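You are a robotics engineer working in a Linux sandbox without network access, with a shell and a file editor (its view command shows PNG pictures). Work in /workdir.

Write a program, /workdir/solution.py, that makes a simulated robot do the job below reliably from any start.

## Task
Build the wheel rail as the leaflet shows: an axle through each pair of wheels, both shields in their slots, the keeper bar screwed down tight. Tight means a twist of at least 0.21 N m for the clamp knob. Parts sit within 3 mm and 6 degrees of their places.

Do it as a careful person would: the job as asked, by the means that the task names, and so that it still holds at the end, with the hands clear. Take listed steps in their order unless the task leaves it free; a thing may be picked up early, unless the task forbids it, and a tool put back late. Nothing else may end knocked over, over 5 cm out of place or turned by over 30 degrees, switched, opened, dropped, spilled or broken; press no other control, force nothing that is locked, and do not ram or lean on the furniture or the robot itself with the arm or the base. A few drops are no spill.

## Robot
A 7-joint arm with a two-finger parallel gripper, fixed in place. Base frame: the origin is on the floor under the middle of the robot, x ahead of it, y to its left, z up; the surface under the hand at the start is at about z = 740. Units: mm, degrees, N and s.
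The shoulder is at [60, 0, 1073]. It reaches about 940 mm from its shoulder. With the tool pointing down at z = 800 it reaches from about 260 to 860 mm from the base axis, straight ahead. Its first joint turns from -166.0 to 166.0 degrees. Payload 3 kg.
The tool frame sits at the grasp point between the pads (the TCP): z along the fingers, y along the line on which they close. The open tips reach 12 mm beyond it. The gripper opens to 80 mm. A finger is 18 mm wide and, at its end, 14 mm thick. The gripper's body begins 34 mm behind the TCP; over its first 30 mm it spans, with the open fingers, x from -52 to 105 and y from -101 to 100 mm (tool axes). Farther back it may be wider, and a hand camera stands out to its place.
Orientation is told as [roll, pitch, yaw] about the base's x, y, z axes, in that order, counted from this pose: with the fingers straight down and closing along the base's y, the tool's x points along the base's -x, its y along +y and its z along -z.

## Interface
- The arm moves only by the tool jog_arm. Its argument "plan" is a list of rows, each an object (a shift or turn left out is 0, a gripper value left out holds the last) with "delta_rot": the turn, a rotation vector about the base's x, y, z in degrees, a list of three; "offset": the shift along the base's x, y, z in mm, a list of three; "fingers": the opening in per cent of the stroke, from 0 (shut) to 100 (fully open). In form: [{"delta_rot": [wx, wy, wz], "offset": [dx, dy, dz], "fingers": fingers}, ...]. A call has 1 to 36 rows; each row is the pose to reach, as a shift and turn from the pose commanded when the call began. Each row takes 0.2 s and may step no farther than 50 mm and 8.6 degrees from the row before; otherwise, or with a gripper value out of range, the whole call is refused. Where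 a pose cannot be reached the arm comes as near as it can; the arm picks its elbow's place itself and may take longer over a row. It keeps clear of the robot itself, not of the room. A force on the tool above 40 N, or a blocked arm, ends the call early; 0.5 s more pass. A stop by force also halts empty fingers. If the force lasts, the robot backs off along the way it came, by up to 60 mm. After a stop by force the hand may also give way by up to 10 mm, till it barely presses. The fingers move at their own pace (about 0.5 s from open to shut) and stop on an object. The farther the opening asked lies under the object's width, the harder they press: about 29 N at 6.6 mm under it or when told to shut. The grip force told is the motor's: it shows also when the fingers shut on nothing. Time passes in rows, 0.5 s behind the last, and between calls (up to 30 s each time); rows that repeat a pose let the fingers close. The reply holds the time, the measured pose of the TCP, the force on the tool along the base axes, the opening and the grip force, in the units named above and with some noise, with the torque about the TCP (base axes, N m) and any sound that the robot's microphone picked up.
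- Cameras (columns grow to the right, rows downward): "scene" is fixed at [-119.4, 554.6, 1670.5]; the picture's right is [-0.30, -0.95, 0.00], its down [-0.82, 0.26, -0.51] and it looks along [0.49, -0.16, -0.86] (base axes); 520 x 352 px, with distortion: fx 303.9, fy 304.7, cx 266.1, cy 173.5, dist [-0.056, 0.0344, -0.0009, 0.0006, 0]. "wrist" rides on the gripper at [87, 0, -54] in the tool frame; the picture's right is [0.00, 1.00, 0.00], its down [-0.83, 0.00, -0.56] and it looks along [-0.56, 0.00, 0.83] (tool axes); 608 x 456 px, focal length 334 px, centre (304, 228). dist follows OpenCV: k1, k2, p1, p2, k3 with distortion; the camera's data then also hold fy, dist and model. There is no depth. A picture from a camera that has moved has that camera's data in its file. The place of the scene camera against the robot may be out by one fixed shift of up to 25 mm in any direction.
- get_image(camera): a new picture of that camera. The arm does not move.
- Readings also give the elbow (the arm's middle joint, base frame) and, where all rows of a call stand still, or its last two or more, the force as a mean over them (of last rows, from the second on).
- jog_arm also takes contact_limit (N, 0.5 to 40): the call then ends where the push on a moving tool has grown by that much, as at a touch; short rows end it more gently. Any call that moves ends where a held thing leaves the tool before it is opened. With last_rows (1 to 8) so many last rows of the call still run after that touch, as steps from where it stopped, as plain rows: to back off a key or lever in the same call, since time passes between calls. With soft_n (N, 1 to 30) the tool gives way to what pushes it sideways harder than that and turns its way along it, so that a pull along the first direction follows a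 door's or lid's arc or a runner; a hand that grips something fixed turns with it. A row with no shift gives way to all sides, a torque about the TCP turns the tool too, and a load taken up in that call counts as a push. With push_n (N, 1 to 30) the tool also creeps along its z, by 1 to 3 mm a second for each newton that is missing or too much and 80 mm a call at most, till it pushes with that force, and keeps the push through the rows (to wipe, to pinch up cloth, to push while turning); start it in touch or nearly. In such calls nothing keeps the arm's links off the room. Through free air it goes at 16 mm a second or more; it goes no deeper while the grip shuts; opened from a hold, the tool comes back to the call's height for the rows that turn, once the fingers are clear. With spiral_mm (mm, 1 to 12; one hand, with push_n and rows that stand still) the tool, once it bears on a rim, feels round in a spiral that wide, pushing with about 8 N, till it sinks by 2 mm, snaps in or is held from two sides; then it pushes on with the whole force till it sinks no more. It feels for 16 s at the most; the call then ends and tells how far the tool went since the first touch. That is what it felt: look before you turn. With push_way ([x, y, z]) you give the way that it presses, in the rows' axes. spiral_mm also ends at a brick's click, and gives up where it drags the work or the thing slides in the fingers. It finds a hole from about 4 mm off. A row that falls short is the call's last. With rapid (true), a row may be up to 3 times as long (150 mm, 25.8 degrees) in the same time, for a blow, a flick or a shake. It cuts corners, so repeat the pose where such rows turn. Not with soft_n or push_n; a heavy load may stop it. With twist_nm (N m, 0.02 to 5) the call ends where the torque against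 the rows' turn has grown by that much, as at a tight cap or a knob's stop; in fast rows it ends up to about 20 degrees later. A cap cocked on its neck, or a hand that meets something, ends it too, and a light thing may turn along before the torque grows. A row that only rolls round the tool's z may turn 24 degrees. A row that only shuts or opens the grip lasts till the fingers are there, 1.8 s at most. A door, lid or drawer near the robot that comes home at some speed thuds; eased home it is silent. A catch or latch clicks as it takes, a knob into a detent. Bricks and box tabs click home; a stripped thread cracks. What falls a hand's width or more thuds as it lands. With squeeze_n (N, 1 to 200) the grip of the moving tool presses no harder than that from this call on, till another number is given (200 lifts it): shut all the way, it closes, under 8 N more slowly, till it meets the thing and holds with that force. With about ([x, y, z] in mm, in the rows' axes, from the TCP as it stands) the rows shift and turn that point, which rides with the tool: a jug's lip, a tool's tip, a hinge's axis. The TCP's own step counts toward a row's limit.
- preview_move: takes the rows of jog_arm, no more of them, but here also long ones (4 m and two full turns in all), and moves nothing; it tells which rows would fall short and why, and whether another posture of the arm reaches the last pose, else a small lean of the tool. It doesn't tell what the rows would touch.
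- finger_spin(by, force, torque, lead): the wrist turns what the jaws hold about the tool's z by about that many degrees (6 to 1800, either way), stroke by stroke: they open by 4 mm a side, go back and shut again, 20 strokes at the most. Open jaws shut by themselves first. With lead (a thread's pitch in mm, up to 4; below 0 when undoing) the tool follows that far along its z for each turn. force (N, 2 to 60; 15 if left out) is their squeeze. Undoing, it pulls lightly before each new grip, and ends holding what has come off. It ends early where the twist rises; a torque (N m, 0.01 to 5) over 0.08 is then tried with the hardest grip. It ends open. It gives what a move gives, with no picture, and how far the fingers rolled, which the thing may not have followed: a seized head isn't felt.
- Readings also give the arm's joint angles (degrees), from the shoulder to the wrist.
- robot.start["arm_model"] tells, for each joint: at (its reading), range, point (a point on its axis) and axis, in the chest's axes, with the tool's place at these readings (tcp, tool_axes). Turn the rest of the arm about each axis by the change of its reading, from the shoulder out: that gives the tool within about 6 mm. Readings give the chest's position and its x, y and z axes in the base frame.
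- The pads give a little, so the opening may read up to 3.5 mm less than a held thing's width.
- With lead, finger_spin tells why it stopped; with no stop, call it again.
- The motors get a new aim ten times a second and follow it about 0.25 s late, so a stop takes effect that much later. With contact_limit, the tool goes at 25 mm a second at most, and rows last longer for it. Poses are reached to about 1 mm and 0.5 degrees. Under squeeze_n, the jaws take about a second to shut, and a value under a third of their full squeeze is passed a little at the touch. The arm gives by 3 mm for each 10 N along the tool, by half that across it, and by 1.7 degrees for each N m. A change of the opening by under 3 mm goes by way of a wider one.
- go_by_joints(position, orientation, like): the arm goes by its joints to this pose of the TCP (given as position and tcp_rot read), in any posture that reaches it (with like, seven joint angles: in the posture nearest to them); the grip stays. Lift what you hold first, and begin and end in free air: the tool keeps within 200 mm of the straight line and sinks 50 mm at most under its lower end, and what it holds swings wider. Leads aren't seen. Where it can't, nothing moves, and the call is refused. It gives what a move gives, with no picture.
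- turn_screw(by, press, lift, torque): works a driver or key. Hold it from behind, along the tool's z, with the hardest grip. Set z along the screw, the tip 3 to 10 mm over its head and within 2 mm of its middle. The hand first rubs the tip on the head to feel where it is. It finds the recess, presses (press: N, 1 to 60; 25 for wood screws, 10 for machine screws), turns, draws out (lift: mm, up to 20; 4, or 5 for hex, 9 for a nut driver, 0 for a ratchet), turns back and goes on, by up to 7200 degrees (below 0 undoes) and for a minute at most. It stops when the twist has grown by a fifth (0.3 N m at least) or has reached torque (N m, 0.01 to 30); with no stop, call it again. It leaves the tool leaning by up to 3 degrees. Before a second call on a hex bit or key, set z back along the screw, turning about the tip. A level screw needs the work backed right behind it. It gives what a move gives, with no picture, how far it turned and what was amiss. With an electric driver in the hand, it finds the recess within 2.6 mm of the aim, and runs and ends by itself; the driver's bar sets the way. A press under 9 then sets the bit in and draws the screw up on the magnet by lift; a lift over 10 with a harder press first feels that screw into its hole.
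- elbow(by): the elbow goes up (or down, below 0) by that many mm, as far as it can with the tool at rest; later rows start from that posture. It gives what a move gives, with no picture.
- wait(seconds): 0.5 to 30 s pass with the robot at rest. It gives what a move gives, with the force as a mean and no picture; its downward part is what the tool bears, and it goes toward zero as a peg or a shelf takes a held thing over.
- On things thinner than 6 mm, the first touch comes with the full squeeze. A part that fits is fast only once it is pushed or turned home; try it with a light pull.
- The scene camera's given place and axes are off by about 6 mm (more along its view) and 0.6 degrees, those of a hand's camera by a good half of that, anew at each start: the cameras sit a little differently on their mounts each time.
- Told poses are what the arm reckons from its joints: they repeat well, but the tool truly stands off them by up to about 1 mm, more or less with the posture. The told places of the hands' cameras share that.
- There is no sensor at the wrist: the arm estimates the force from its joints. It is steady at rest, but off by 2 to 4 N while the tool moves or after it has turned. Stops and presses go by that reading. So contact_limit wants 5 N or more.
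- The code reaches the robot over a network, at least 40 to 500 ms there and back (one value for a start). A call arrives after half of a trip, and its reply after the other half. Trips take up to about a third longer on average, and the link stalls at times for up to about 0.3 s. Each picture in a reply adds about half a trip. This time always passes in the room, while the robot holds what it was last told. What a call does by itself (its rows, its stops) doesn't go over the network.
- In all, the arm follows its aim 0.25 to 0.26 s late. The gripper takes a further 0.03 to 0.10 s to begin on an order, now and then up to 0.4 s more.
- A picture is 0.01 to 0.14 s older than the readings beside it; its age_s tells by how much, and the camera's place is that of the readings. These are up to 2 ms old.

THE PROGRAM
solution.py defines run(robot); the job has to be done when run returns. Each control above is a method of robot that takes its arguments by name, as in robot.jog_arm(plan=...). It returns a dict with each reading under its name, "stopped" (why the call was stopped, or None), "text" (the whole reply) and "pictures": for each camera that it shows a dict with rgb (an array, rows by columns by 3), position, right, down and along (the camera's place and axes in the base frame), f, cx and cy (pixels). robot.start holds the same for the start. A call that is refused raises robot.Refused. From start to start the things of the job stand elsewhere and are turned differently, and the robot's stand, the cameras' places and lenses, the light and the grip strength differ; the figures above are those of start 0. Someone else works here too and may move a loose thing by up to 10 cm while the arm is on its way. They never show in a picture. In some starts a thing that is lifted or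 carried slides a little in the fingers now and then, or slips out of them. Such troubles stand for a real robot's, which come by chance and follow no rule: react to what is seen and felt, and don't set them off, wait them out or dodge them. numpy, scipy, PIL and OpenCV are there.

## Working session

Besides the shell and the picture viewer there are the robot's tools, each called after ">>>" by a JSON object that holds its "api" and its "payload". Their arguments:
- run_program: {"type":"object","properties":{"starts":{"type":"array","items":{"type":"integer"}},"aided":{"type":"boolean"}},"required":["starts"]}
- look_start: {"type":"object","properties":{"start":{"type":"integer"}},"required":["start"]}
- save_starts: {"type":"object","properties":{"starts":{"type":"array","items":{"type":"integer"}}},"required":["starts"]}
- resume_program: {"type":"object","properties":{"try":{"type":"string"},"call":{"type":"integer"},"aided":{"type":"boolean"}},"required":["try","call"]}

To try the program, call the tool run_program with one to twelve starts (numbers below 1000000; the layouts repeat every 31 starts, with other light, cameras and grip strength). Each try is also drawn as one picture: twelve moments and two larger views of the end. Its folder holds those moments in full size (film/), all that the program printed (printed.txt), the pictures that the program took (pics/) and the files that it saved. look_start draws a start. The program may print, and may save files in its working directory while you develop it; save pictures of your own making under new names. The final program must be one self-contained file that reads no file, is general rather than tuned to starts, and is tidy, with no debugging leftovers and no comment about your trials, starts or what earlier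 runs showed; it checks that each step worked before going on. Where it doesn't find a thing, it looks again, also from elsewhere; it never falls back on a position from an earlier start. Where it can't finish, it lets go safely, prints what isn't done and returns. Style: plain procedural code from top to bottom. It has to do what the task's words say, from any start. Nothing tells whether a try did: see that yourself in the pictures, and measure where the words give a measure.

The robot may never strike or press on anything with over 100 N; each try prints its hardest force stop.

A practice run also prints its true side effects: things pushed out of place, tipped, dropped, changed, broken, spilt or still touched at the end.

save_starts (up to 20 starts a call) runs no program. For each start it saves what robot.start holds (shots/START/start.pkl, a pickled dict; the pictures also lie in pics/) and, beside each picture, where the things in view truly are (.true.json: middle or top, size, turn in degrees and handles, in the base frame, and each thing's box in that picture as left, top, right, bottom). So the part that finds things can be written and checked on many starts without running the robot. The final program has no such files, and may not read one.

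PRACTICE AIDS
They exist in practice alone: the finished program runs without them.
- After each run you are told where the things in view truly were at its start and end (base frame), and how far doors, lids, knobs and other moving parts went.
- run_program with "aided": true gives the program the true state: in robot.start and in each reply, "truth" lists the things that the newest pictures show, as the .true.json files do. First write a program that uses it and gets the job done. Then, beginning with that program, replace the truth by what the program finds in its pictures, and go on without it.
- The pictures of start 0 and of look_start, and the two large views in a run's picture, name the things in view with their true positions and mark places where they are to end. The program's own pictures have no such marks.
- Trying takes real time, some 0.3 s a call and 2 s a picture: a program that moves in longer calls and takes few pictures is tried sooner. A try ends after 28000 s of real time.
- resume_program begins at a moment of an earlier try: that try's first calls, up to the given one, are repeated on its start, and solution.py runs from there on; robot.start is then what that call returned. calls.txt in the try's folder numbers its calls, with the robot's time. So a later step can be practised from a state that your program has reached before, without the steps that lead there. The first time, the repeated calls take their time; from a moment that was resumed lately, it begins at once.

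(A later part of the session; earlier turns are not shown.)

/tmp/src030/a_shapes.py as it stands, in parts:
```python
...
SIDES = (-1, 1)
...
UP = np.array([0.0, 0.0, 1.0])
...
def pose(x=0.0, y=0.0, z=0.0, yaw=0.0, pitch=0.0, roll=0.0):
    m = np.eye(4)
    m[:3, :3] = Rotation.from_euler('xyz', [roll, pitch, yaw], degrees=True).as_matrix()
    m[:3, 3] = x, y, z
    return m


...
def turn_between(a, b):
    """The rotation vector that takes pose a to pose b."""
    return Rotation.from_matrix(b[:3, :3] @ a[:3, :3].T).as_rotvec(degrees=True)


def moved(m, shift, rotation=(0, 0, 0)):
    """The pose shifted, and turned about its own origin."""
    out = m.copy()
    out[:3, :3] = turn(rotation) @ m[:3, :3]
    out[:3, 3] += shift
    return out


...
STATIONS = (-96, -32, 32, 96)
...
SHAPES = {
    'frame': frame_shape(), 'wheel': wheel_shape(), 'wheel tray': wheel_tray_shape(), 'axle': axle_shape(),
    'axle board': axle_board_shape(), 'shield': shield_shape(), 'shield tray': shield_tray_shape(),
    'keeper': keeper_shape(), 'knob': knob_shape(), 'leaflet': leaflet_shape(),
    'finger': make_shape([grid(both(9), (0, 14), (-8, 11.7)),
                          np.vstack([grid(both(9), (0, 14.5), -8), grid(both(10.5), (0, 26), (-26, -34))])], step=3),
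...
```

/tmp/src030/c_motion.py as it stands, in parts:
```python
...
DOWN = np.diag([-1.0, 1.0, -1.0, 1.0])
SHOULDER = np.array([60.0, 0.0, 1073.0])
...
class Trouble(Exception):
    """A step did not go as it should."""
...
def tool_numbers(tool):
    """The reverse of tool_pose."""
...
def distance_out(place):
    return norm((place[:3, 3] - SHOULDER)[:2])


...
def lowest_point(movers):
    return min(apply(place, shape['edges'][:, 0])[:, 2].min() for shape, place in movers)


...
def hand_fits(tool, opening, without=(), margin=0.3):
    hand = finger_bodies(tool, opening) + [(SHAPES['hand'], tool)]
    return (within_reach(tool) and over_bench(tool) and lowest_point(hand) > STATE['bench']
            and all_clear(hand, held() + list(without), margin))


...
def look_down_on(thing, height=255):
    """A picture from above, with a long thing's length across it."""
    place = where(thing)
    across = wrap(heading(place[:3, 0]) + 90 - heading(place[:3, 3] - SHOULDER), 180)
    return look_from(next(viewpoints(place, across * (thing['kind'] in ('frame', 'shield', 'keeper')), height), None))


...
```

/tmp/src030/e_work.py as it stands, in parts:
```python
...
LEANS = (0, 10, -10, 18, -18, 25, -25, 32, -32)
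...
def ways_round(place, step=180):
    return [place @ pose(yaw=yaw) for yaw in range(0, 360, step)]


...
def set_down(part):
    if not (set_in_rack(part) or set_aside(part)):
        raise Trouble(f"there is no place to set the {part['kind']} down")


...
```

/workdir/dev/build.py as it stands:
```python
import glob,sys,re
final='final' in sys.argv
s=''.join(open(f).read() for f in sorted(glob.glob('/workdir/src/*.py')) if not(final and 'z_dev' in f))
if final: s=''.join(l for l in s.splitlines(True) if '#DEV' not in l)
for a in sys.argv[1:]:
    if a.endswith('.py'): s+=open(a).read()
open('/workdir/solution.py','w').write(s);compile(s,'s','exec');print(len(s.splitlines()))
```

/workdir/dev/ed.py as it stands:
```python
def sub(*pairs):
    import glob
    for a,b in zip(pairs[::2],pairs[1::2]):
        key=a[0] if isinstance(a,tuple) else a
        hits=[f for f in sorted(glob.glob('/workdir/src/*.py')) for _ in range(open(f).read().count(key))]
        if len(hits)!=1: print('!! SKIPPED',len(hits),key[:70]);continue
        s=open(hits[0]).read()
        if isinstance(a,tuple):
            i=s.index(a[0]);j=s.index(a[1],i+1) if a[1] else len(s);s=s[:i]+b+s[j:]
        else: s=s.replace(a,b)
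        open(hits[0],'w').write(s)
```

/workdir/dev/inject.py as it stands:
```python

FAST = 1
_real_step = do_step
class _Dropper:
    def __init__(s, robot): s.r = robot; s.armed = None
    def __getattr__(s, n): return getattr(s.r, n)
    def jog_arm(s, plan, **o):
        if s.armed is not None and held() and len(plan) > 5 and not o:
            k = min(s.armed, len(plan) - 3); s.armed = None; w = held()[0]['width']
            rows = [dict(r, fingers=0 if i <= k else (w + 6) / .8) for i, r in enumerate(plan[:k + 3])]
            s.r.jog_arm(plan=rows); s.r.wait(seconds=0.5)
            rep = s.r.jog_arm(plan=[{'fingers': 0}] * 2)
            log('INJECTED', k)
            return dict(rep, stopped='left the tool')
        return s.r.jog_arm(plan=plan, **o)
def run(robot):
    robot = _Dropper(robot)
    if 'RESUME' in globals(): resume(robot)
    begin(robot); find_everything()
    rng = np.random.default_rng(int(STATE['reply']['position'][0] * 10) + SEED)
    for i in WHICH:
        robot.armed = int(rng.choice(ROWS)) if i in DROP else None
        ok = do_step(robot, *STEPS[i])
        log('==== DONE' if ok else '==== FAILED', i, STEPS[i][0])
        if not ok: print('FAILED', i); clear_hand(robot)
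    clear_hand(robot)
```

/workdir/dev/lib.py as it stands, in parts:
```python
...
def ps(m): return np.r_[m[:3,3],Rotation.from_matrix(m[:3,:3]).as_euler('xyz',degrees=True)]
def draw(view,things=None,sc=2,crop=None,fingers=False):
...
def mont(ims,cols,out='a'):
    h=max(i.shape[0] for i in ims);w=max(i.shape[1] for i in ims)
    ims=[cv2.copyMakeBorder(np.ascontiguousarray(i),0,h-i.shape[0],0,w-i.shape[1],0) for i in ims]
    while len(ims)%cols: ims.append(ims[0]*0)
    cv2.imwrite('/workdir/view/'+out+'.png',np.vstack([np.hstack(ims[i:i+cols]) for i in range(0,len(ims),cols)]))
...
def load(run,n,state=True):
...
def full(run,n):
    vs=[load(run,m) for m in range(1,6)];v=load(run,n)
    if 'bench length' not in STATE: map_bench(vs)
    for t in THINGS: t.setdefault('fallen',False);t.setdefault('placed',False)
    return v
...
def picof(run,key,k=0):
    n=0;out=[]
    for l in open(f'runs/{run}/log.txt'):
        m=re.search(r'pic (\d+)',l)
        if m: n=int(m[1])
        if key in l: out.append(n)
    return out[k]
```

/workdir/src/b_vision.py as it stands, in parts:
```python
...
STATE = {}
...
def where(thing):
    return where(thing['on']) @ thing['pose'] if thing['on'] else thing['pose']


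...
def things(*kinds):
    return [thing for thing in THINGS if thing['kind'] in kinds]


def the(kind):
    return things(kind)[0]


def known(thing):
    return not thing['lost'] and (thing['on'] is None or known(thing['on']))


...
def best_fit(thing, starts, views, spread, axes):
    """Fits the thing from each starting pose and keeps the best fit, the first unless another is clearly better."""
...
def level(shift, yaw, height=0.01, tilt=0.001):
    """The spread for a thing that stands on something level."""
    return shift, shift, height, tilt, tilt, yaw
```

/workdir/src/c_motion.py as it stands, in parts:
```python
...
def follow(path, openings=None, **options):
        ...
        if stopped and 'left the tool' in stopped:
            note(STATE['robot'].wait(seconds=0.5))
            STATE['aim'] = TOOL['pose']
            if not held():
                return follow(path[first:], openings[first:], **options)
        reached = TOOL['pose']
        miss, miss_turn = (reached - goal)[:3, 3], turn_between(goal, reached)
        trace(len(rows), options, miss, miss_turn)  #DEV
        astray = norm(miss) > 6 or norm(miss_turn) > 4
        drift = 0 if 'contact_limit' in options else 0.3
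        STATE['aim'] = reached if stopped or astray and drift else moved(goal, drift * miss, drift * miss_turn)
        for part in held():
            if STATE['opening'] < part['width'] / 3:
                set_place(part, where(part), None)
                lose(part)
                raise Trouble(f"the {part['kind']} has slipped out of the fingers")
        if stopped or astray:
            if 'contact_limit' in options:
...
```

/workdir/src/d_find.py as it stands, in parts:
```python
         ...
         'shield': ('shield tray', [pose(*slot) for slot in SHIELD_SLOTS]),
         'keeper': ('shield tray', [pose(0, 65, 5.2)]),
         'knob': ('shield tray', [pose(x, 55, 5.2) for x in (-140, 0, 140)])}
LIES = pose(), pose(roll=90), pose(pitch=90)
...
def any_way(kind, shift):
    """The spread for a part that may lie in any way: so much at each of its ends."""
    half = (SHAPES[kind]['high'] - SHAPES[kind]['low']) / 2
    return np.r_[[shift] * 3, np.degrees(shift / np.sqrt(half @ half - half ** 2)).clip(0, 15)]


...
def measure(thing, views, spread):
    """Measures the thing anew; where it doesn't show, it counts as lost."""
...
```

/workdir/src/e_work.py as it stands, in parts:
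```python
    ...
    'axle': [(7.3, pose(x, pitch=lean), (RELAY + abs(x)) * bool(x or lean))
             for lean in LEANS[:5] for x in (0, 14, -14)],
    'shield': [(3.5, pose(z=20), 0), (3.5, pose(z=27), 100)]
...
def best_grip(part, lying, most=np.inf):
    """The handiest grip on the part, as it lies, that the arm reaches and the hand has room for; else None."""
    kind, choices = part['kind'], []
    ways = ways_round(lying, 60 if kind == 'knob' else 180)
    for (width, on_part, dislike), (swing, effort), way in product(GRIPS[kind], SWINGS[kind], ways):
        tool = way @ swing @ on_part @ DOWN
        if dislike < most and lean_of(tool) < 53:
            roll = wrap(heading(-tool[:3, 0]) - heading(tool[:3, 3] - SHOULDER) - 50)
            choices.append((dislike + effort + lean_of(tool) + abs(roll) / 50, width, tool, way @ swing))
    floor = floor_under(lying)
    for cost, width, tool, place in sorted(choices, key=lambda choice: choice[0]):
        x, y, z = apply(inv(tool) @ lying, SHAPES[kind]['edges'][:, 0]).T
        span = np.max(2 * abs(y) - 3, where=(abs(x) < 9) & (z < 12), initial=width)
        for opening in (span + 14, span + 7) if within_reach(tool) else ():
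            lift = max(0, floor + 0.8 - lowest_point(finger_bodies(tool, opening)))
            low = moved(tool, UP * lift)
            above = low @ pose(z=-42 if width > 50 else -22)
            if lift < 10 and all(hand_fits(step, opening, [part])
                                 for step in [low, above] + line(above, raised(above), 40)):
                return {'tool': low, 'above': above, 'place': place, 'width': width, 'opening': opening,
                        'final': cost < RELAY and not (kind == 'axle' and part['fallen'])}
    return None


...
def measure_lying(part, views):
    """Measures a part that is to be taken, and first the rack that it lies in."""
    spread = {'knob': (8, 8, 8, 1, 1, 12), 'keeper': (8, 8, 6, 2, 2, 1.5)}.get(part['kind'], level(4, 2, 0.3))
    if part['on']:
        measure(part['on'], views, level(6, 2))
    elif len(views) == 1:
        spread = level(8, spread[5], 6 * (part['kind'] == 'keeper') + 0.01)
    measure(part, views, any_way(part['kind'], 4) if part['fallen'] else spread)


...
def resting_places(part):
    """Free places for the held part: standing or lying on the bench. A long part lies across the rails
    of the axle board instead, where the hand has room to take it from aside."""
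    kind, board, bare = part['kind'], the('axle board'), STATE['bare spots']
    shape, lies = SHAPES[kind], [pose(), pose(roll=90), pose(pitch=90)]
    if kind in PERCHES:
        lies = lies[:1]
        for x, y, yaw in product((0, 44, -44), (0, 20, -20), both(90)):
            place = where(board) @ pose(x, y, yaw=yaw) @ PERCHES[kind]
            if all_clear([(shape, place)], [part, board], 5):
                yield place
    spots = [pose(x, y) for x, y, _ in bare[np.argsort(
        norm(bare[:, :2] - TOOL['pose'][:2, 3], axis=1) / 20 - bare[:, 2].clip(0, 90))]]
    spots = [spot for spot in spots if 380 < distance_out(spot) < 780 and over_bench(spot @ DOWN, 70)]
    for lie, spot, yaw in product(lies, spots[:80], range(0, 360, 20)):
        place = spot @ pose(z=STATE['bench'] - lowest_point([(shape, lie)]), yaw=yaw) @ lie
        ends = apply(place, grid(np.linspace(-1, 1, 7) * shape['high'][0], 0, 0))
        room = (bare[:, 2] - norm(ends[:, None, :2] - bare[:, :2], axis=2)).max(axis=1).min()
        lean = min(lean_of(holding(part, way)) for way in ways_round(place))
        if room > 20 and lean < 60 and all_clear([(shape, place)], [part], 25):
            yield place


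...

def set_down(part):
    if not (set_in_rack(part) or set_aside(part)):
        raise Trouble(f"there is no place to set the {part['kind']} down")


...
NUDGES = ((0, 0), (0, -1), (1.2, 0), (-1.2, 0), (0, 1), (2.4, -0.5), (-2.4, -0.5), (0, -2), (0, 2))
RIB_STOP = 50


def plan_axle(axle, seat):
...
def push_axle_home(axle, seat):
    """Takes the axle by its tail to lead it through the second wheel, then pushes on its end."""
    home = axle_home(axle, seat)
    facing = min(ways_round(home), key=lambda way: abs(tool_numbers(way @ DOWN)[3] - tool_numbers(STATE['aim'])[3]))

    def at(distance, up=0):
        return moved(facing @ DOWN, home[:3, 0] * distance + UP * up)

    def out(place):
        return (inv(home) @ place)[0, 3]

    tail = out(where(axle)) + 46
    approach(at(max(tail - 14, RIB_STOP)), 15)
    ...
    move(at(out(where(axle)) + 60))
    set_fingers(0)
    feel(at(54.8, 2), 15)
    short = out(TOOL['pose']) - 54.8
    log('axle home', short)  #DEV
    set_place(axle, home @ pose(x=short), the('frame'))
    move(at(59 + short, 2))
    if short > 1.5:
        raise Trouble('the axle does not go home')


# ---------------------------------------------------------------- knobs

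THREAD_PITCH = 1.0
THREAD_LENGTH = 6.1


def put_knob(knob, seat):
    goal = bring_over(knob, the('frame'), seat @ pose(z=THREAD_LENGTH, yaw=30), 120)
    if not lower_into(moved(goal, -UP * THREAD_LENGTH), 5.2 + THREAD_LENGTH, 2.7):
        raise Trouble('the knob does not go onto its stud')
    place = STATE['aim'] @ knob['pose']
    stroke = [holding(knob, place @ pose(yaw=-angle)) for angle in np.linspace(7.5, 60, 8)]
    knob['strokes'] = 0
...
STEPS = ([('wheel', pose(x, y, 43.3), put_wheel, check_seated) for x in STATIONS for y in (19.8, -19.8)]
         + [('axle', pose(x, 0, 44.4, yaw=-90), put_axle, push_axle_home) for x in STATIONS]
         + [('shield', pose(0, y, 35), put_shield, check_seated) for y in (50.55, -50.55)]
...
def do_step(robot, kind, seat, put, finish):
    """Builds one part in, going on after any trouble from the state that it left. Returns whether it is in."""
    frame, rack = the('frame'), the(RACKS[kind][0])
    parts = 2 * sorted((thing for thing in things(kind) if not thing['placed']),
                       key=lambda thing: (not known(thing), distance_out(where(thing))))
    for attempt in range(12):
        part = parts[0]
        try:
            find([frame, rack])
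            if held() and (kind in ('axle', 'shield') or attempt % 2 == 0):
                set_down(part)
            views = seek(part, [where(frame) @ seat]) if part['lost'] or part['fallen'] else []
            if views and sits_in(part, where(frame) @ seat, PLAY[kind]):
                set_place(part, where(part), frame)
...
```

View /workdir/view/a.png

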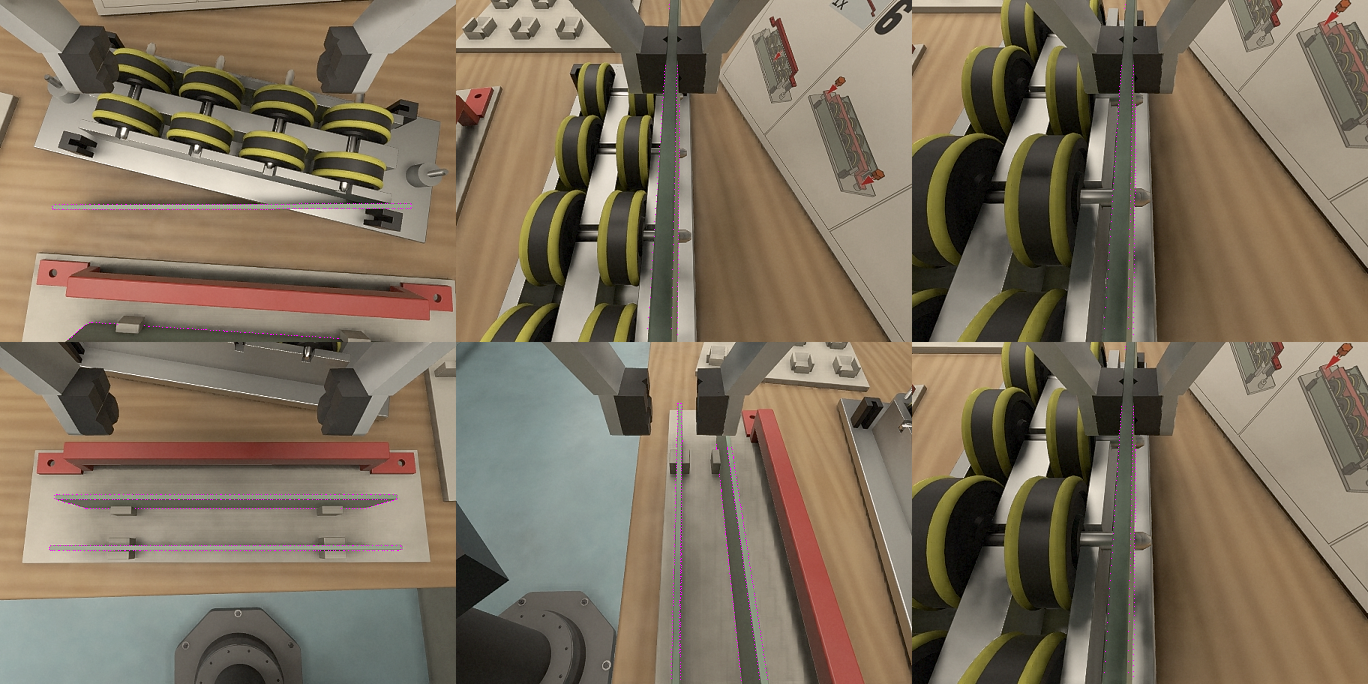

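```bash
cd /workdir && cat > /tmp/e.py <<'E'
exec(open('dev/ed.py').read())
sub("[pose(0, 65, 5.2)])","[pose(0, y, 5.2) for y in (65, 20, -18)])",
"        astray = norm(miss) > 6 or norm(miss_turn) > 4\n","        astray = goal is not STATE['aim'] and (norm(miss) > 6 or norm(miss_turn) > 4)\n",
'''        raise Trouble('the axle does not go home')
''','''        raise Trouble('the axle does not go home')


def check_axles():
    """Pushes home any axle that a knock has shifted into the way of the shields."""
    view = look_down_on(the('frame'), 275)
    measure(the('frame'), [view], level(5, 2))
    for axle in things('axle'):
        seat = min(AXLE_SEATS, key=lambda seat: norm((seat - axle['pose'])[:3, 3]))
        best_fit(axle, [seat @ pose(x * s) for x in range(0, 21, 4) for s in SIDES], [view],
                 (3, 0.5, 0.5, 0.01, 0.01, 0.01), where(axle)[:3, :3])
        log('axle check', inv(seat) @ axle['pose'])  #DEV
        if norm((seat - axle['pose'])[:3, 3]) > 1.8:
            push_axle_home(axle, seat)
''',
"RIB_STOP = 50\n","RIB_STOP = 50\nAXLE_SEATS = [pose(x, 0, 44.4, yaw=-90) for x in STATIONS]\n",
"[('axle', pose(x, 0, 44.4, yaw=-90), put_axle, push_axle_home) for x in STATIONS]","[('axle', seat, put_axle, push_axle_home) for seat in AXLE_SEATS]",
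'''                set_down(part)
            views = seek''','''                set_down(part)
                if kind == 'shield':
                    check_axles()
            views = seek''',
'''    parts = 2 * sorted((thing for thing in things(kind) if not thing['placed']),
                       key=lambda thing: (not known(thing), distance_out(where(thing))))
''','''    first = where(frame)[:3, 3] if kind == 'shield' else SHOULDER
    parts = 2 * sorted((thing for thing in things(kind) if not thing['placed']),
                       key=lambda thing: (not known(thing), norm(where(thing)[:3, 3] - first)))
''')
E
python /tmp/e.py; cat > /tmp/v.py <<'E'
exec(open('dev/lib.py').read())
L=log
def log(*a):
    if a[0]=='axle check': print(ps(a[1])[:1],end=' ')
push_axle_home=lambda *a:print('PUSH',end=' ')
for run,n in [('030_start8',151)]+[(r[5:],picof(r[5:],'DONE 13')) for r in sorted(glob.glob('runs/027_*')) if 'DONE 13' in open(r+'/log.txt').read()]:
    v=full(run,n); look_down_on=lambda *a:v
    check_axles(); print(run)
E
python /tmp/v.py
```

```text
[-7.7] PUSH [-10.64] PUSH [-6.92] PUSH [-7.15] PUSH 030_start8
[-0.43] [-0.33] [-0.33] [-0.07] 027_start31
[0.01] [0.26] [-8.68] PUSH [0.09] 027_start32
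[-0.5] [-0.3] [-0.86] [-0.33] 027_start34
[0.1] [0.76] [-0.19] [0.27] 027_start36
[-0.58] [0.19] [0.22] [-0.79] 027_start37
[0.26] [0.47] [-0.15] [0.6] 027_start40
[-0.03] [-2.69] PUSH [0.06] [0.13] 027_start49
[-0.21] [0.05] [-0.35] [-0.23] 027_start51
[-0.7] [-0.04] [-0.09] [-0.54] 027_start52
```

```bash
cd /workdir && cat > /tmp/e.py <<'E'
exec(open('dev/ed.py').read())
sub(('def check_axles():','# ---------------------------------------------------------------- knobs'),'''def check_axles(side):
    """Pushes home any axle that a knock has shifted out to that side, into the way of the shield."""
    view = look_down_on(the('frame'), 275)
    measure(the('frame'), [view], level(5, 2))
    for axle in things('axle'):
        seat = min(AXLE_SEATS, key=lambda seat: norm((seat - axle['pose'])[:3, 3]))
        best_fit(axle, [pose(y=side * out) @ seat for out in range(0, 21, 4)], [view],
                 (3, 0.5, 0.5, 0.01, 0.01, 0.01), where(axle)[:3, :3])
        log('axle check', inv(seat) @ axle['pose'])  #DEV
        if side * axle['pose'][1, 3] > 1.5:
            push_axle_home(axle, seat)


''',"check_axles()\n","check_axles(np.sign(seat[1, 3]))\n",
'''    facing = min(ways_round(home), key=lambda way: abs(tool_numbers(way @ DOWN)[3] - tool_numbers(STATE['aim'])[3]))
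''','''    facing = min((way @ DOWN for way in ways_round(home)), key=lambda tool: (
        not hand_fits(moved(tool, home[:3, 0] * 75), 15, [axle]), norm(turn_between(STATE['aim'], tool))))
''',"moved(facing @ DOWN, home","moved(facing, home",
'''    shape, lies = SHAPES[kind], [pose(), pose(roll=90), pose(pitch=90)]
''','''    shape, lies = SHAPES[kind], LIES
''')
E
python /tmp/e.py; sed -n '536,572p' runs/030_start15/log.txt | grep -v "fallen\|    \. [0-9]" | cut -c1-130; cat > /tmp/v.py <<'E'
exec(open('dev/lib.py').read())
ims=[]
for r,n in (('030_start15',77),('030_start12',56),('030_start8',46)):
    v=load(r,n)
    ims.append(draw(v,things('axle'),.85))
mont(ims,3)
E
python /tmp/v.py
```

```text
484 sought axle True [688.2 360.9 742.7 0.00 -2.71 -127.1]
492   pic 77
492     . fits [0.50 0.57 0.44 0.47 0.41]
492 measure axle 0.57 0.91 [0.88 1.50 -1.22 0.86 0.49 2.76]
492 TROUBLE the hand cannot get at the axle [688.8 361.9 882.1 179.9 -2.60 -126.9] 79.60
492   pic 78
496   pic 79
499   pic 80
502   pic 81
502 measure frame 0.69 1.00 [-0.72 -0.12 -0.00 0.00 0.00 0.03]
502 measure axle board 0.86 1.00 [-0.51 -0.18 0.00 -0.00 0.00 -0.07]
502 sought axle True [688.1 359.9 743.6 0.00 -0.10 -123.2]
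508   pic 82
508     . fits [0.61 0.48 0.53 0.33 0.39]
508 measure axle 0.61 0.78 [-0.13 1.10 -2.26 0.51 -2.38 -1.51]
508 TROUBLE the hand cannot get at the axle [688.0 359.3 882.6 -179.7 -0.20 -123.3] 79.60
```

View /workdir/view/a.png

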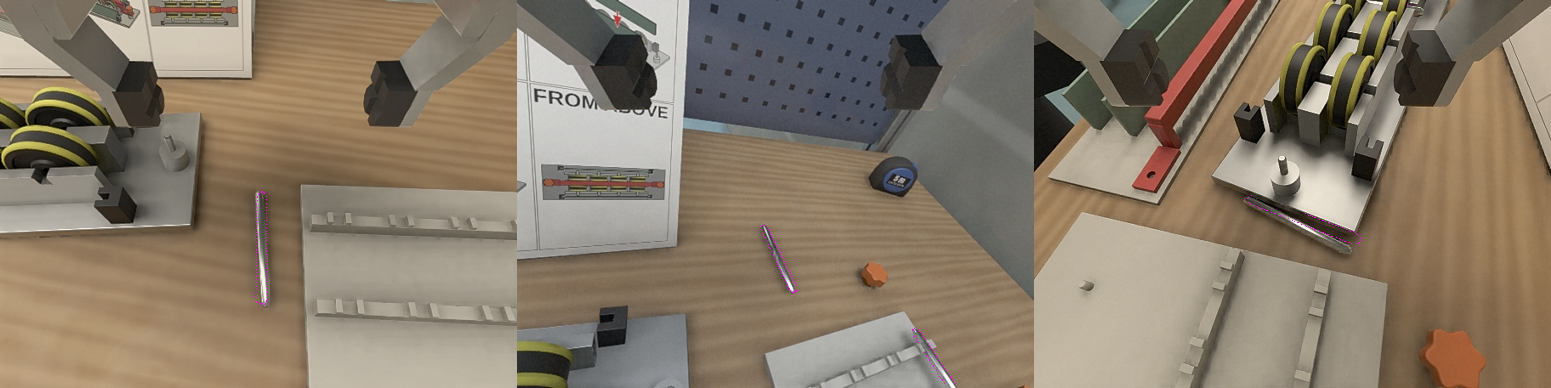

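```bash
cd /workdir && cat > /tmp/e.py <<'E'
exec(open('dev/ed.py').read())
sub("for lean in LEANS[:5] for x in (0, 14, -14)","for lean in LEANS for x in (0, 14, -14)",
"any_way(part['kind'], 4) if part['fallen']","any_way(part['kind'], 2.5) if part['fallen']",
'''    kind, choices = part['kind'], []
''','''    kind, choices = part['kind'], []
    lying = moved(lying, UP * max(0, STATE['bench'] - lowest_point([(SHAPES[kind], lying)])))
''')
E
python /tmp/e.py; echo "SEED=0;WHICH=range(15);DROP=(10,11,12,13,14);ROWS=(2,3,4,5,6,8)" > /tmp/cfg.py; python dev/build.py dev/inject.py /tmp/cfg.py
```

```text
1828
```

>>> {"api": "run_program", "payload": {"starts": [1,2,7,8,12,15]}}

```text
start 1: the program ran to its end; ended at 896 s after 507 calls; force stops 6, the hardest at 51 N; side effects: none; picture: runs/031_start1/film.png
truly, at the start (base frame, mm): wheel rail frame middle [451.0, 481.0, 764.0], turned -44.0 degrees; rail wheel middle [16.0, 562.0, 779.0], turned -33.0 degrees; rail wheel middle [89.0, 514.0, 779.0], turned -33.0 degrees; rail wheel middle [49.0, 614.0, 779.0], turned -33.0 degrees; rail wheel middle [123.0, 566.0, 779.0], turned -33.0 degrees; rail wheel middle [83.0, 666.0, 779.0], turned -33.0 degrees; rail wheel middle [157.0, 618.0, 779.0], turned -33.0 degrees; rail wheel middle [117.0, 718.0, 779.0], turned -33.0 degrees; rail wheel middle [191.0, 670.0, 779.0], turned -33.0 degrees; steel axle middle [699.0, 290.0, 766.0], turned -49.0 degrees; steel axle middle [728.0, 257.0, 766.0], turned -49.0 degrees; steel axle middle [756.0, 224.0, 766.0], turned -49.0 degrees; steel axle middle [785.0, 190.0, 766.0], turned -49.0 degrees; side shield middle [274.0, 285.0, 768.0], turned -46.0 degrees; side shield middle [305.0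, 314.0, 768.0], turned -46.0 degrees; keeper bar middle [336.0, 344.0, 764.0], turned -46.0 degrees
truly, at the end (base frame, mm): wheel rail frame middle [451.0, 481.0, 764.0], turned -44.0 degrees; rail wheel middle [369.0, 533.0, 783.0], turned -44.0 degrees; rail wheel middle [396.0, 562.0, 783.0], turned -44.0 degrees; rail wheel middle [415.0, 489.0, 783.0], turned -44.0 degrees; rail wheel middle [443.0, 517.0, 783.0], turned -44.0 degrees; rail wheel middle [461.0, 445.0, 783.0], turned -44.0 degrees; rail wheel middle [488.0, 473.0, 783.0], turned -44.0 degrees; rail wheel middle [509.0, 399.0, 783.0], turned -44.0 degrees; rail wheel middle [536.0, 428.0, 783.0], turned -43.0 degrees; side shield middle [276.0, 285.0, 768.0], turned -45.0 degrees; side shield middle [311.0, 489.0, 742.0], turned -46.0 degrees; keeper bar middle [291.0, 302.0, 765.0], turned 135.0 degrees; clamp knob middle [637.0, 30.0, 751.0], turned 118.0 degrees; shield board middle [307.0, 317.0, 750.0], turned -45.0 degrees; wheel board middle [102.0, 617.0, 750.0], turned -33.0 degrees
 out of the fingers.
Trouble: the hand cannot get at the axle.
Trouble: the hand cannot get at the axle.
Trouble: the hand cannot get at the axle.
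FAILED 11
Trouble: the shield has slipped out of the fingers.
Trouble: the fingers did not get the shield.
Trouble: the fingers did not get the shield.
Trouble: there is no place to set the shield down.
Trouble: there is no place to set the shield down.
Trouble: there is no place to set the shield down.
Trouble: there is no place to set the shield down.
Trouble: there is no place to set the shield down.
Trouble: there is no place to set the shield down.
Trouble: there is no place to set the shield down.
FAILED 12
Trouble: there is no place to set the shield down.
Trouble: there is no place to set the shield down.
Trouble: there is no place to set the shield down.
Trouble: there is no place to set the shield down.
Trouble: there is no place to set the shield down.
Trouble: there is no place to set the shield down.
Trouble: there is no place to set the shield down.
Trouble: there is no place to set the shield down.
Trouble: there is no place to set the shield down.
Trouble: there is no place to set the shield down.
Trouble: there is no place to set the shield down.
Trouble: there is no place to set the shield down.
FAILED 13
Trouble: the keeper has slipped out of the fingers.
Trouble: a move fell short (stopped in row 5: the force on the tool passed its limit at 40 N (the readings are from after the stop); the commanded pose is now the measured one).
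Trouble: the hand has no room to put the keeper in.
Trouble: a move fell short (stopped in row 5: the force on the tool passed its limit at 51 N (the readings are from after the stop); the commanded pose is now the measured one).
Trouble: the hand has no room to put the keeper in.
Trouble: a move fell short (stopped in row 4: the force on the tool passed its limit at 40 N (the readings are from after the stop); the commanded pose is now the measured one).
Trouble: the hand has no room to put the keeper in.
Trouble: a move fell short (stopped in row 5: the force on the tool passed its limit at 41 N (the readings are from after the stop); the commanded pose is now the measured one).
Trouble: the hand has no room to put the keeper in.
Trouble: a move fell short (stopped in row 5: the force on the tool passed its limit at 40 N (the readings are from after the stop); the commanded pose is now the measured one).
Trouble: the hand has no room to put the keeper in.
FAILED 14

start 2: the program ran to its end; ended at 1333 s after 693 calls; force stops 0; side effects: none; picture: runs/031_start2/film.png
truly, at the start (base frame, mm): wheel rail frame middle [524.0, 416.0, 764.0], turned 140.0 degrees; rail wheel middle [120.0, 554.0, 779.0], turned -45.0 degrees; rail wheel middle [182.0, 492.0, 779.0], turned -45.0 degrees; rail wheel middle [164.0, 598.0, 779.0], turned -45.0 degrees; rail wheel middle [226.0, 536.0, 779.0], turned -45.0 degrees; rail wheel middle [207.0, 642.0, 779.0], turned -45.0 degrees; rail wheel middle [270.0, 580.0, 779.0], turned -45.0 degrees; rail wheel middle [251.0, 686.0, 779.0], turned -45.0 degrees; rail wheel middle [313.0, 624.0, 779.0], turned -45.0 degrees; steel axle middle [762.0, 260.0, 766.0], turned -58.0 degrees; steel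 axle middle [785.0, 223.0, 766.0], turned -58.0 degrees; steel axle middle [809.0, 186.0, 766.0], turned -58.0 degrees; steel axle middle [832.0, 148.0, 766.0], turned -58.0 degrees; side shield middle [329.0, 270.0, 768.0], turned -42.0 degrees; side shield middle [357.0, 301.0, 768.0], turned -42.0 degrees; keeper bar middle [386.0, 334.0, 764.0], turned -42.0 degrees
truly, at the end (base frame, mm): wheel rail frame middle [527.0, 419.0, 764.0], turned 139.0 degrees; rail wheel middle [442.0, 466.0, 783.0], turned -41.0 degrees; rail wheel middle [467.0, 496.0, 783.0], turned -41.0 degrees; rail wheel middle [490.0, 425.0, 783.0], turned -41.0 degrees; rail wheel middle [515.0, 454.0, 783.0], turned -42.0 degrees; rail wheel middle [539.0, 383.0, 783.0], turned -41.0 degrees; rail wheel middle [564.0, 413.0, 783.0], turned -41.0 degrees; rail wheel middle [588.0, 340.0, 783.0], turned -41.0 degrees; rail wheel middle [613.0, 370.0, 783.0], turned -41.0 degrees; steel axle middle [456.0, 483.0, 784.0], turned -41.0 degrees; steel axle middle [503.0, 440.0, 784.0], turned -41.0 degrees; steel axle middle [551.0, 397.0, 784.0], turned -41.0 degrees; steel axle middle [669.0, 275.0, 744.0], turned -39.0 degrees; side shield middle [560.0, 457.0, 775.0], turned -41.0 degrees; side shield middle [446.0, 370.0, 742.0], turned -41.0 degrees; keeper bar middle [528.0, 419.0, 787.0], turned 139.0 degrees
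Trouble: the axle has slipped out of the fingers.
Trouble: the axle has slipped out of the fingers.
Trouble: the hand cannot get at the axle.
Trouble: the hand cannot get at the axle.
FAILED 11
Trouble: the shield has slipped out of the fingers.
Trouble: the fingers did not get the shield.
Trouble: the shield is nowhere to be seen.
Trouble: the shield is nowhere to be seen.
Trouble: the shield is nowhere to be seen.
FAILED 13
Trouble: the keeper has slipped out of the fingers.

start 7: the program ran to its end; ended at 1144 s after 554 calls; force stops 0; side effects: none; picture: runs/031_start7/film.png
truly, at the start (base frame, mm): wheel rail frame middle [396.0, 495.0, 764.0], turned -45.0 degrees; rail wheel middle [-13.0, 678.0, 779.0], turned -45.0 degrees; rail wheel middle [49.0, 617.0, 779.0], turned -45.0 degrees; rail wheel middle [31.0, 723.0, 779.0], turned -45.0 degrees; rail wheel middle [93.0, 661.0, 779.0], turned -45.0 degrees; rail wheel middle [74.0, 767.0, 779.0], turned -45.0 degrees; rail wheel middle [137.0, 705.0, 779.0], turned -45.0 degrees; rail wheel middle [118.0, 811.0, 779.0], turned -45.0 degrees; rail wheel middle [180.0, 749.0, 779.0], turned -45.0 degrees; steel axle middle [694.0, 325.0, 766.0], turned -71.0 degrees; steel axle middle [708.0, 283.0, 766.0], turned -71.0 degrees; steel axle middle [722.0, 242.0, 766.0], turned -71.0 degrees; steel axle middle [736.0, 200.0, 766.0], turned -71.0 degrees; side shield middle [217.0, 358.0, 768.0], turned -52.0 degrees; side shield middle [250.0, 384.0, 768.0], turned -52.0 degrees; keeper bar middle [284.0, 411.0, 764.0], turned -52.0 degrees
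truly, at the end (base frame, mm): wheel rail frame middle [397.0, 496.0, 764.0], turned -45.0 degrees; rail wheel middle [388.0, 532.0, 783.0], turned -45.0 degrees; rail wheel middle [343.0, 578.0, 783.0], turned -45.0 degrees; rail wheel middle [434.0, 488.0, 783.0], turned -45.0 degrees; rail wheel middle [315.0, 550.0, 783.0], turned -45.0 degrees; rail wheel middle [479.0, 442.0, 783.0], turned -45.0 degrees; rail wheel middle [360.0, 504.0, 783.0], turned -45.0 degrees; rail wheel middle [450.0, 414.0, 783.0], turned -45.0 degrees; rail wheel middle [405.0, 459.0, 783.0], turned -45.0 degrees; steel axle middle [465.0, 428.0, 784.0], turned 135.0 degrees; steel axle middle [420.0, 473.0, 784.0], turned -45.0 degrees; steel axle middle [329.0, 564.0, 784.0], turned -45.0 degrees; steel axle middle [374.0, 519.0, 784.0], turned -45.0 degrees; side shield middle [362.0, 460.0, 775.0], turned -45.0 degrees; side shield middle [371.0, 403.0, 748.0], turned -45.0 degrees; keeper bar middle [397.0, 496.0, 787.0], turned -45.0 degrees
Trouble: the axle has slipped out of the fingers.
Trouble: the axle has slipped out of the fingers.
Trouble: the shield has slipped out of the fingers.
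Trouble: the fingers did not get the shield.
Trouble: the fingers did not get the shield.
Trouble: the fingers did not get the shield.
Trouble: the fingers did not get the shield.
Trouble: the fingers did not get the shield.
Trouble: the fingers did not get the shield.
Trouble: the fingers did not get the shield.
Trouble: the fingers did not get the shield.
Trouble: the fingers did not get the shield.
Trouble: the fingers did not get the shield.
FAILED 12
Trouble: the shield has slipped out of the fingers.
Trouble: the keeper has slipped out of the fingers.
Trouble: the keeper does not go over the studs.

start 8: the program ran to its end; ended at 1052 s after 556 calls; force stops 2, the hardest at 40 N; side effects: none; picture: runs/031_start8/film.png
truly, at the start (base frame, mm): wheel rail frame middle [452.0, 504.0, 764.0], turned 124.0 degrees; rail wheel middle [61.0, 680.0, 779.0], turned -56.0 degrees; rail wheel middle [109.0, 606.0, 779.0], turned -56.0 degrees; rail wheel middle [112.0, 714.0, 779.0], turned -56.0 degrees; rail wheel middle [161.0, 641.0, 779.0], turned -56.0 degrees; rail wheel middle [164.0, 748.0, 779.0], turned -56.0 degrees; rail wheel middle [213.0, 675.0, 779.0], turned -56.0 degrees; rail wheel middle [216.0, 783.0, 779.0], turned -56.0 degrees; rail wheel middle [264.0, 709.0, 779.0], turned -56.0 degrees; steel axle middle [618.0, 309.0, 766.0], turned -45.0 degrees; steel axle middle [649.0, 278.0, 766.0], turned -45.0 degrees; steel axle middle [680.0, 247.0, 766.0], turned -45.0 degrees; steel axle middle [711.0, 216.0, 766.0], turned -45.0 degrees; side shield middle [294.0, 335.0, 768.0], turned -46.0 degrees; side shield middle [324.0, 364.0, 768.0], turned -46.0 degrees; keeper bar middle [356.0, 394.0, 764.0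], turned -46.0 degrees
truly, at the end (base frame, mm): wheel rail frame middle [461.0, 507.0, 764.0], turned 127.0 degrees; rail wheel middle [458.0, 545.0, 783.0], turned -53.0 degrees; rail wheel middle [419.0, 595.0, 783.0], turned -53.0 degrees; rail wheel middle [496.0, 493.0, 783.0], turned -53.0 degrees; rail wheel middle [388.0, 572.0, 783.0], turned -53.0 degrees; rail wheel middle [535.0, 442.0, 783.0], turned -53.0 degrees; rail wheel middle [425.0, 520.0, 783.0], turned -53.0 degrees; rail wheel middle [504.0, 418.0, 783.0], turned -53.0 degrees; rail wheel middle [465.0, 469.0, 783.0], turned -53.0 degrees; steel axle middle [404.0, 584.0, 784.0], turned -53.0 degrees; steel axle middle [441.0, 532.0, 784.0], turned -53.0 degrees; steel axle middle [481.0, 481.0, 784.0], turned -53.0 degrees; steel axle middle [519.0, 430.0, 784.0], turned 127.0 degrees; side shield middle [433.0, 333.0, 746.0], turned -50.0 degrees; side shield middle [500.0, 538.0, 775.0], turned -53.0 degrees; keeper bar middle [461.0, 507.0, 787.0], turned -53.0 degrees
Trouble: the axle has slipped out of the fingers.
Trouble: the axle has slipped out of the fingers.
Trouble: the frame is not where it should be.
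Trouble: the axle has slipped out of the fingers.
Trouble: the shield has slipped out of the fingers.
Trouble: the shield has slipped out of the fingers.
Trouble: a move fell short (stopped in row 1: the force on the tool passed its limit at 40 N (the readings are from after the stop); the commanded pose is now the measured one).
Trouble: the fingers did not get the shield.
Trouble: the fingers did not get the shield.
Trouble: the shield has slipped out of the fingers.
Trouble: the fingers did not get the shield.
Trouble: a move fell short (stopped in row 5: the force on the tool passed its limit at 40 N (the readings are from after the stop); the commanded pose is now the measured one).
FAILED 13
Trouble: the keeper is not where it should be.
Trouble: the keeper has slipped out of the fingers.

start 12: the program ran to its end; ended at 1136 s after 636 calls; force stops 0; side effects: none; picture: runs/031_start12/film.png
truly, at the start (base frame, mm): wheel rail frame middle [544.0, 505.0, 764.0], turned -49.0 degrees; rail wheel middle [130.0, 591.0, 779.0], turned -21.0 degrees; rail wheel middle [212.0, 560.0, 779.0], turned -21.0 degrees; rail wheel middle [152.0, 649.0, 779.0], turned -21.0 degrees; rail wheel middle [234.0, 618.0, 779.0], turned -21.0 degrees; rail wheel middle [174.0, 707.0, 779.0], turned -21.0 degrees; rail wheel middle [256.0, 676.0, 779.0], turned -21.0 degrees; rail wheel middle [196.0, 765.0, 779.0], turned -21.0 degrees; rail wheel middle [279.0, 734.0, 779.0], turned -21.0 degrees; steel axle middle [698.0, 257.0, 766.0], turned -44.0 degrees; steel axle middle [730.0, 227.0, 766.0], turned -44.0 degrees; steel axle middle [762.0, 196.0, 766.0], turned -44.0 degrees; steel axle middle [793.0, 166.0, 766.0], turned -44.0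 degrees; side shield middle [358.0, 287.0, 768.0], turned -45.0 degrees; side shield middle [387.0, 317.0, 768.0], turned -45.0 degrees; keeper bar middle [443.0, 430.0, 759.0], turned -47.0 degrees
truly, at the end (base frame, mm): 
Trouble: the wheel has slipped out of the fingers.
Trouble: the axle has slipped out of the fingers.
Trouble: the axle has slipped out of the fingers.
Trouble: the axle has slipped out of the fingers.
Trouble: the shield has slipped out of the fingers.
Trouble: the hand cannot get at the shield.
Trouble: the shield has slipped out of the fingers.
Trouble: the shield does not go into its slots.
Trouble: the shield is not in its seat.
Trouble: the shield is not in its seat.
Trouble: the keeper is not where it should be.
Trouble: the keeper has slipped out of the fingers.
Trouble: the fingers did not get the keeper.

start 15: the program ran to its end; ended at 863 s after 446 calls; force stops 0; side effects: none; picture: runs/031_start15/film.png
truly, at the start (base frame, mm): wheel rail frame middle [525.0, 563.0, 764.0], turned -34.0 degrees; rail wheel middle [112.0, 698.0, 779.0], turned -55.0 degrees; rail wheel middle [163.0, 627.0, 779.0], turned -55.0 degrees; rail wheel middle [163.0, 734.0, 779.0], turned -55.0 degrees; rail wheel middle [214.0, 663.0, 779.0], turned -55.0 degrees; rail wheel middle [213.0, 770.0, 779.0], turned -55.0 degrees; rail wheel middle [264.0, 699.0, 779.0], turned -55.0 degrees; rail wheel middle [264.0, 806.0, 779.0], turned -55.0 degrees; rail wheel middle [315.0, 735.0, 779.0], turned -55.0 degrees; steel axle middle [718.0, 314.0, 766.0], turned -39.0 degrees; steel axle middle [752.0, 286.0, 766.0], turned -39.0 degrees; steel axle middle [786.0, 258.0, 766.0], turned -39.0 degrees; steel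 axle middle [820.0, 230.0, 766.0], turned -39.0 degrees; side shield middle [338.0, 361.0, 768.0], turned -44.0 degrees; side shield middle [367.0, 391.0, 768.0], turned -44.0 degrees; keeper bar middle [398.0, 423.0, 764.0], turned -44.0 degrees
truly, at the end (base frame, mm): wheel rail frame middle [525.0, 563.0, 764.0], turned -34.0 degrees; rail wheel middle [509.0, 597.0, 783.0], turned -35.0 degrees; rail wheel middle [457.0, 634.0, 783.0], turned -34.0 degrees; rail wheel middle [562.0, 561.0, 783.0], turned -34.0 degrees; rail wheel middle [435.0, 602.0, 783.0], turned -34.0 degrees; rail wheel middle [616.0, 525.0, 783.0], turned -34.0 degrees; rail wheel middle [487.0, 566.0, 783.0], turned -35.0 degrees; rail wheel middle [594.0, 492.0, 783.0], turned -34.0 degrees; rail wheel middle [541.0, 529.0, 783.0], turned -34.0 degrees; steel axle middle [446.0, 618.0, 784.0], turned -34.0 degrees; steel axle middle [552.0, 545.0, 784.0], turned 146.0 degrees; steel axle middle [798.0, 241.0, 766.0], turned 147.0 degrees; side shield middle [553.0, 605.0, 775.0], turned -34.0 degrees; side shield middle [576.0, 647.0, 742.0], turned -32.0 degrees; keeper bar middle [434.0, 467.0, 750.0], turned -45.0 degrees; clamp knob middle [627.0, 73.0, 751.0], turned 93.0 degrees
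Trouble: the axle has slipped out of the fingers.
Trouble: the axle has slipped out of the fingers.
Trouble: the hand cannot get at the axle.
Trouble: the axle is nowhere to be seen.
FAILED 11
Trouble: the shield has slipped out of the fingers.
Trouble: the hand cannot get at the shield.
Trouble: the hand cannot get at the shield.
Trouble: the hand cannot get at the shield.
FAILED 13
Trouble: the keeper has slipped out of the fingers.
Trouble: there is no place to set the keeper down.
Trouble: there is no place to set the keeper down.
Trouble: the hand has no room to put the keeper in.
Trouble: there is no place to set the keeper down.
Trouble: the hand has no room to put the keeper in.
Trouble: there is no place to set the keeper down.
Trouble: the hand has no room to put the keeper in.
Trouble: there is no place to set the keeper down.
Trouble: the hand has no room to put the keeper in.
Trouble: there is no place to set the keeper down.
Trouble: the hand has no room to put the keeper in.
FAILED 14
```

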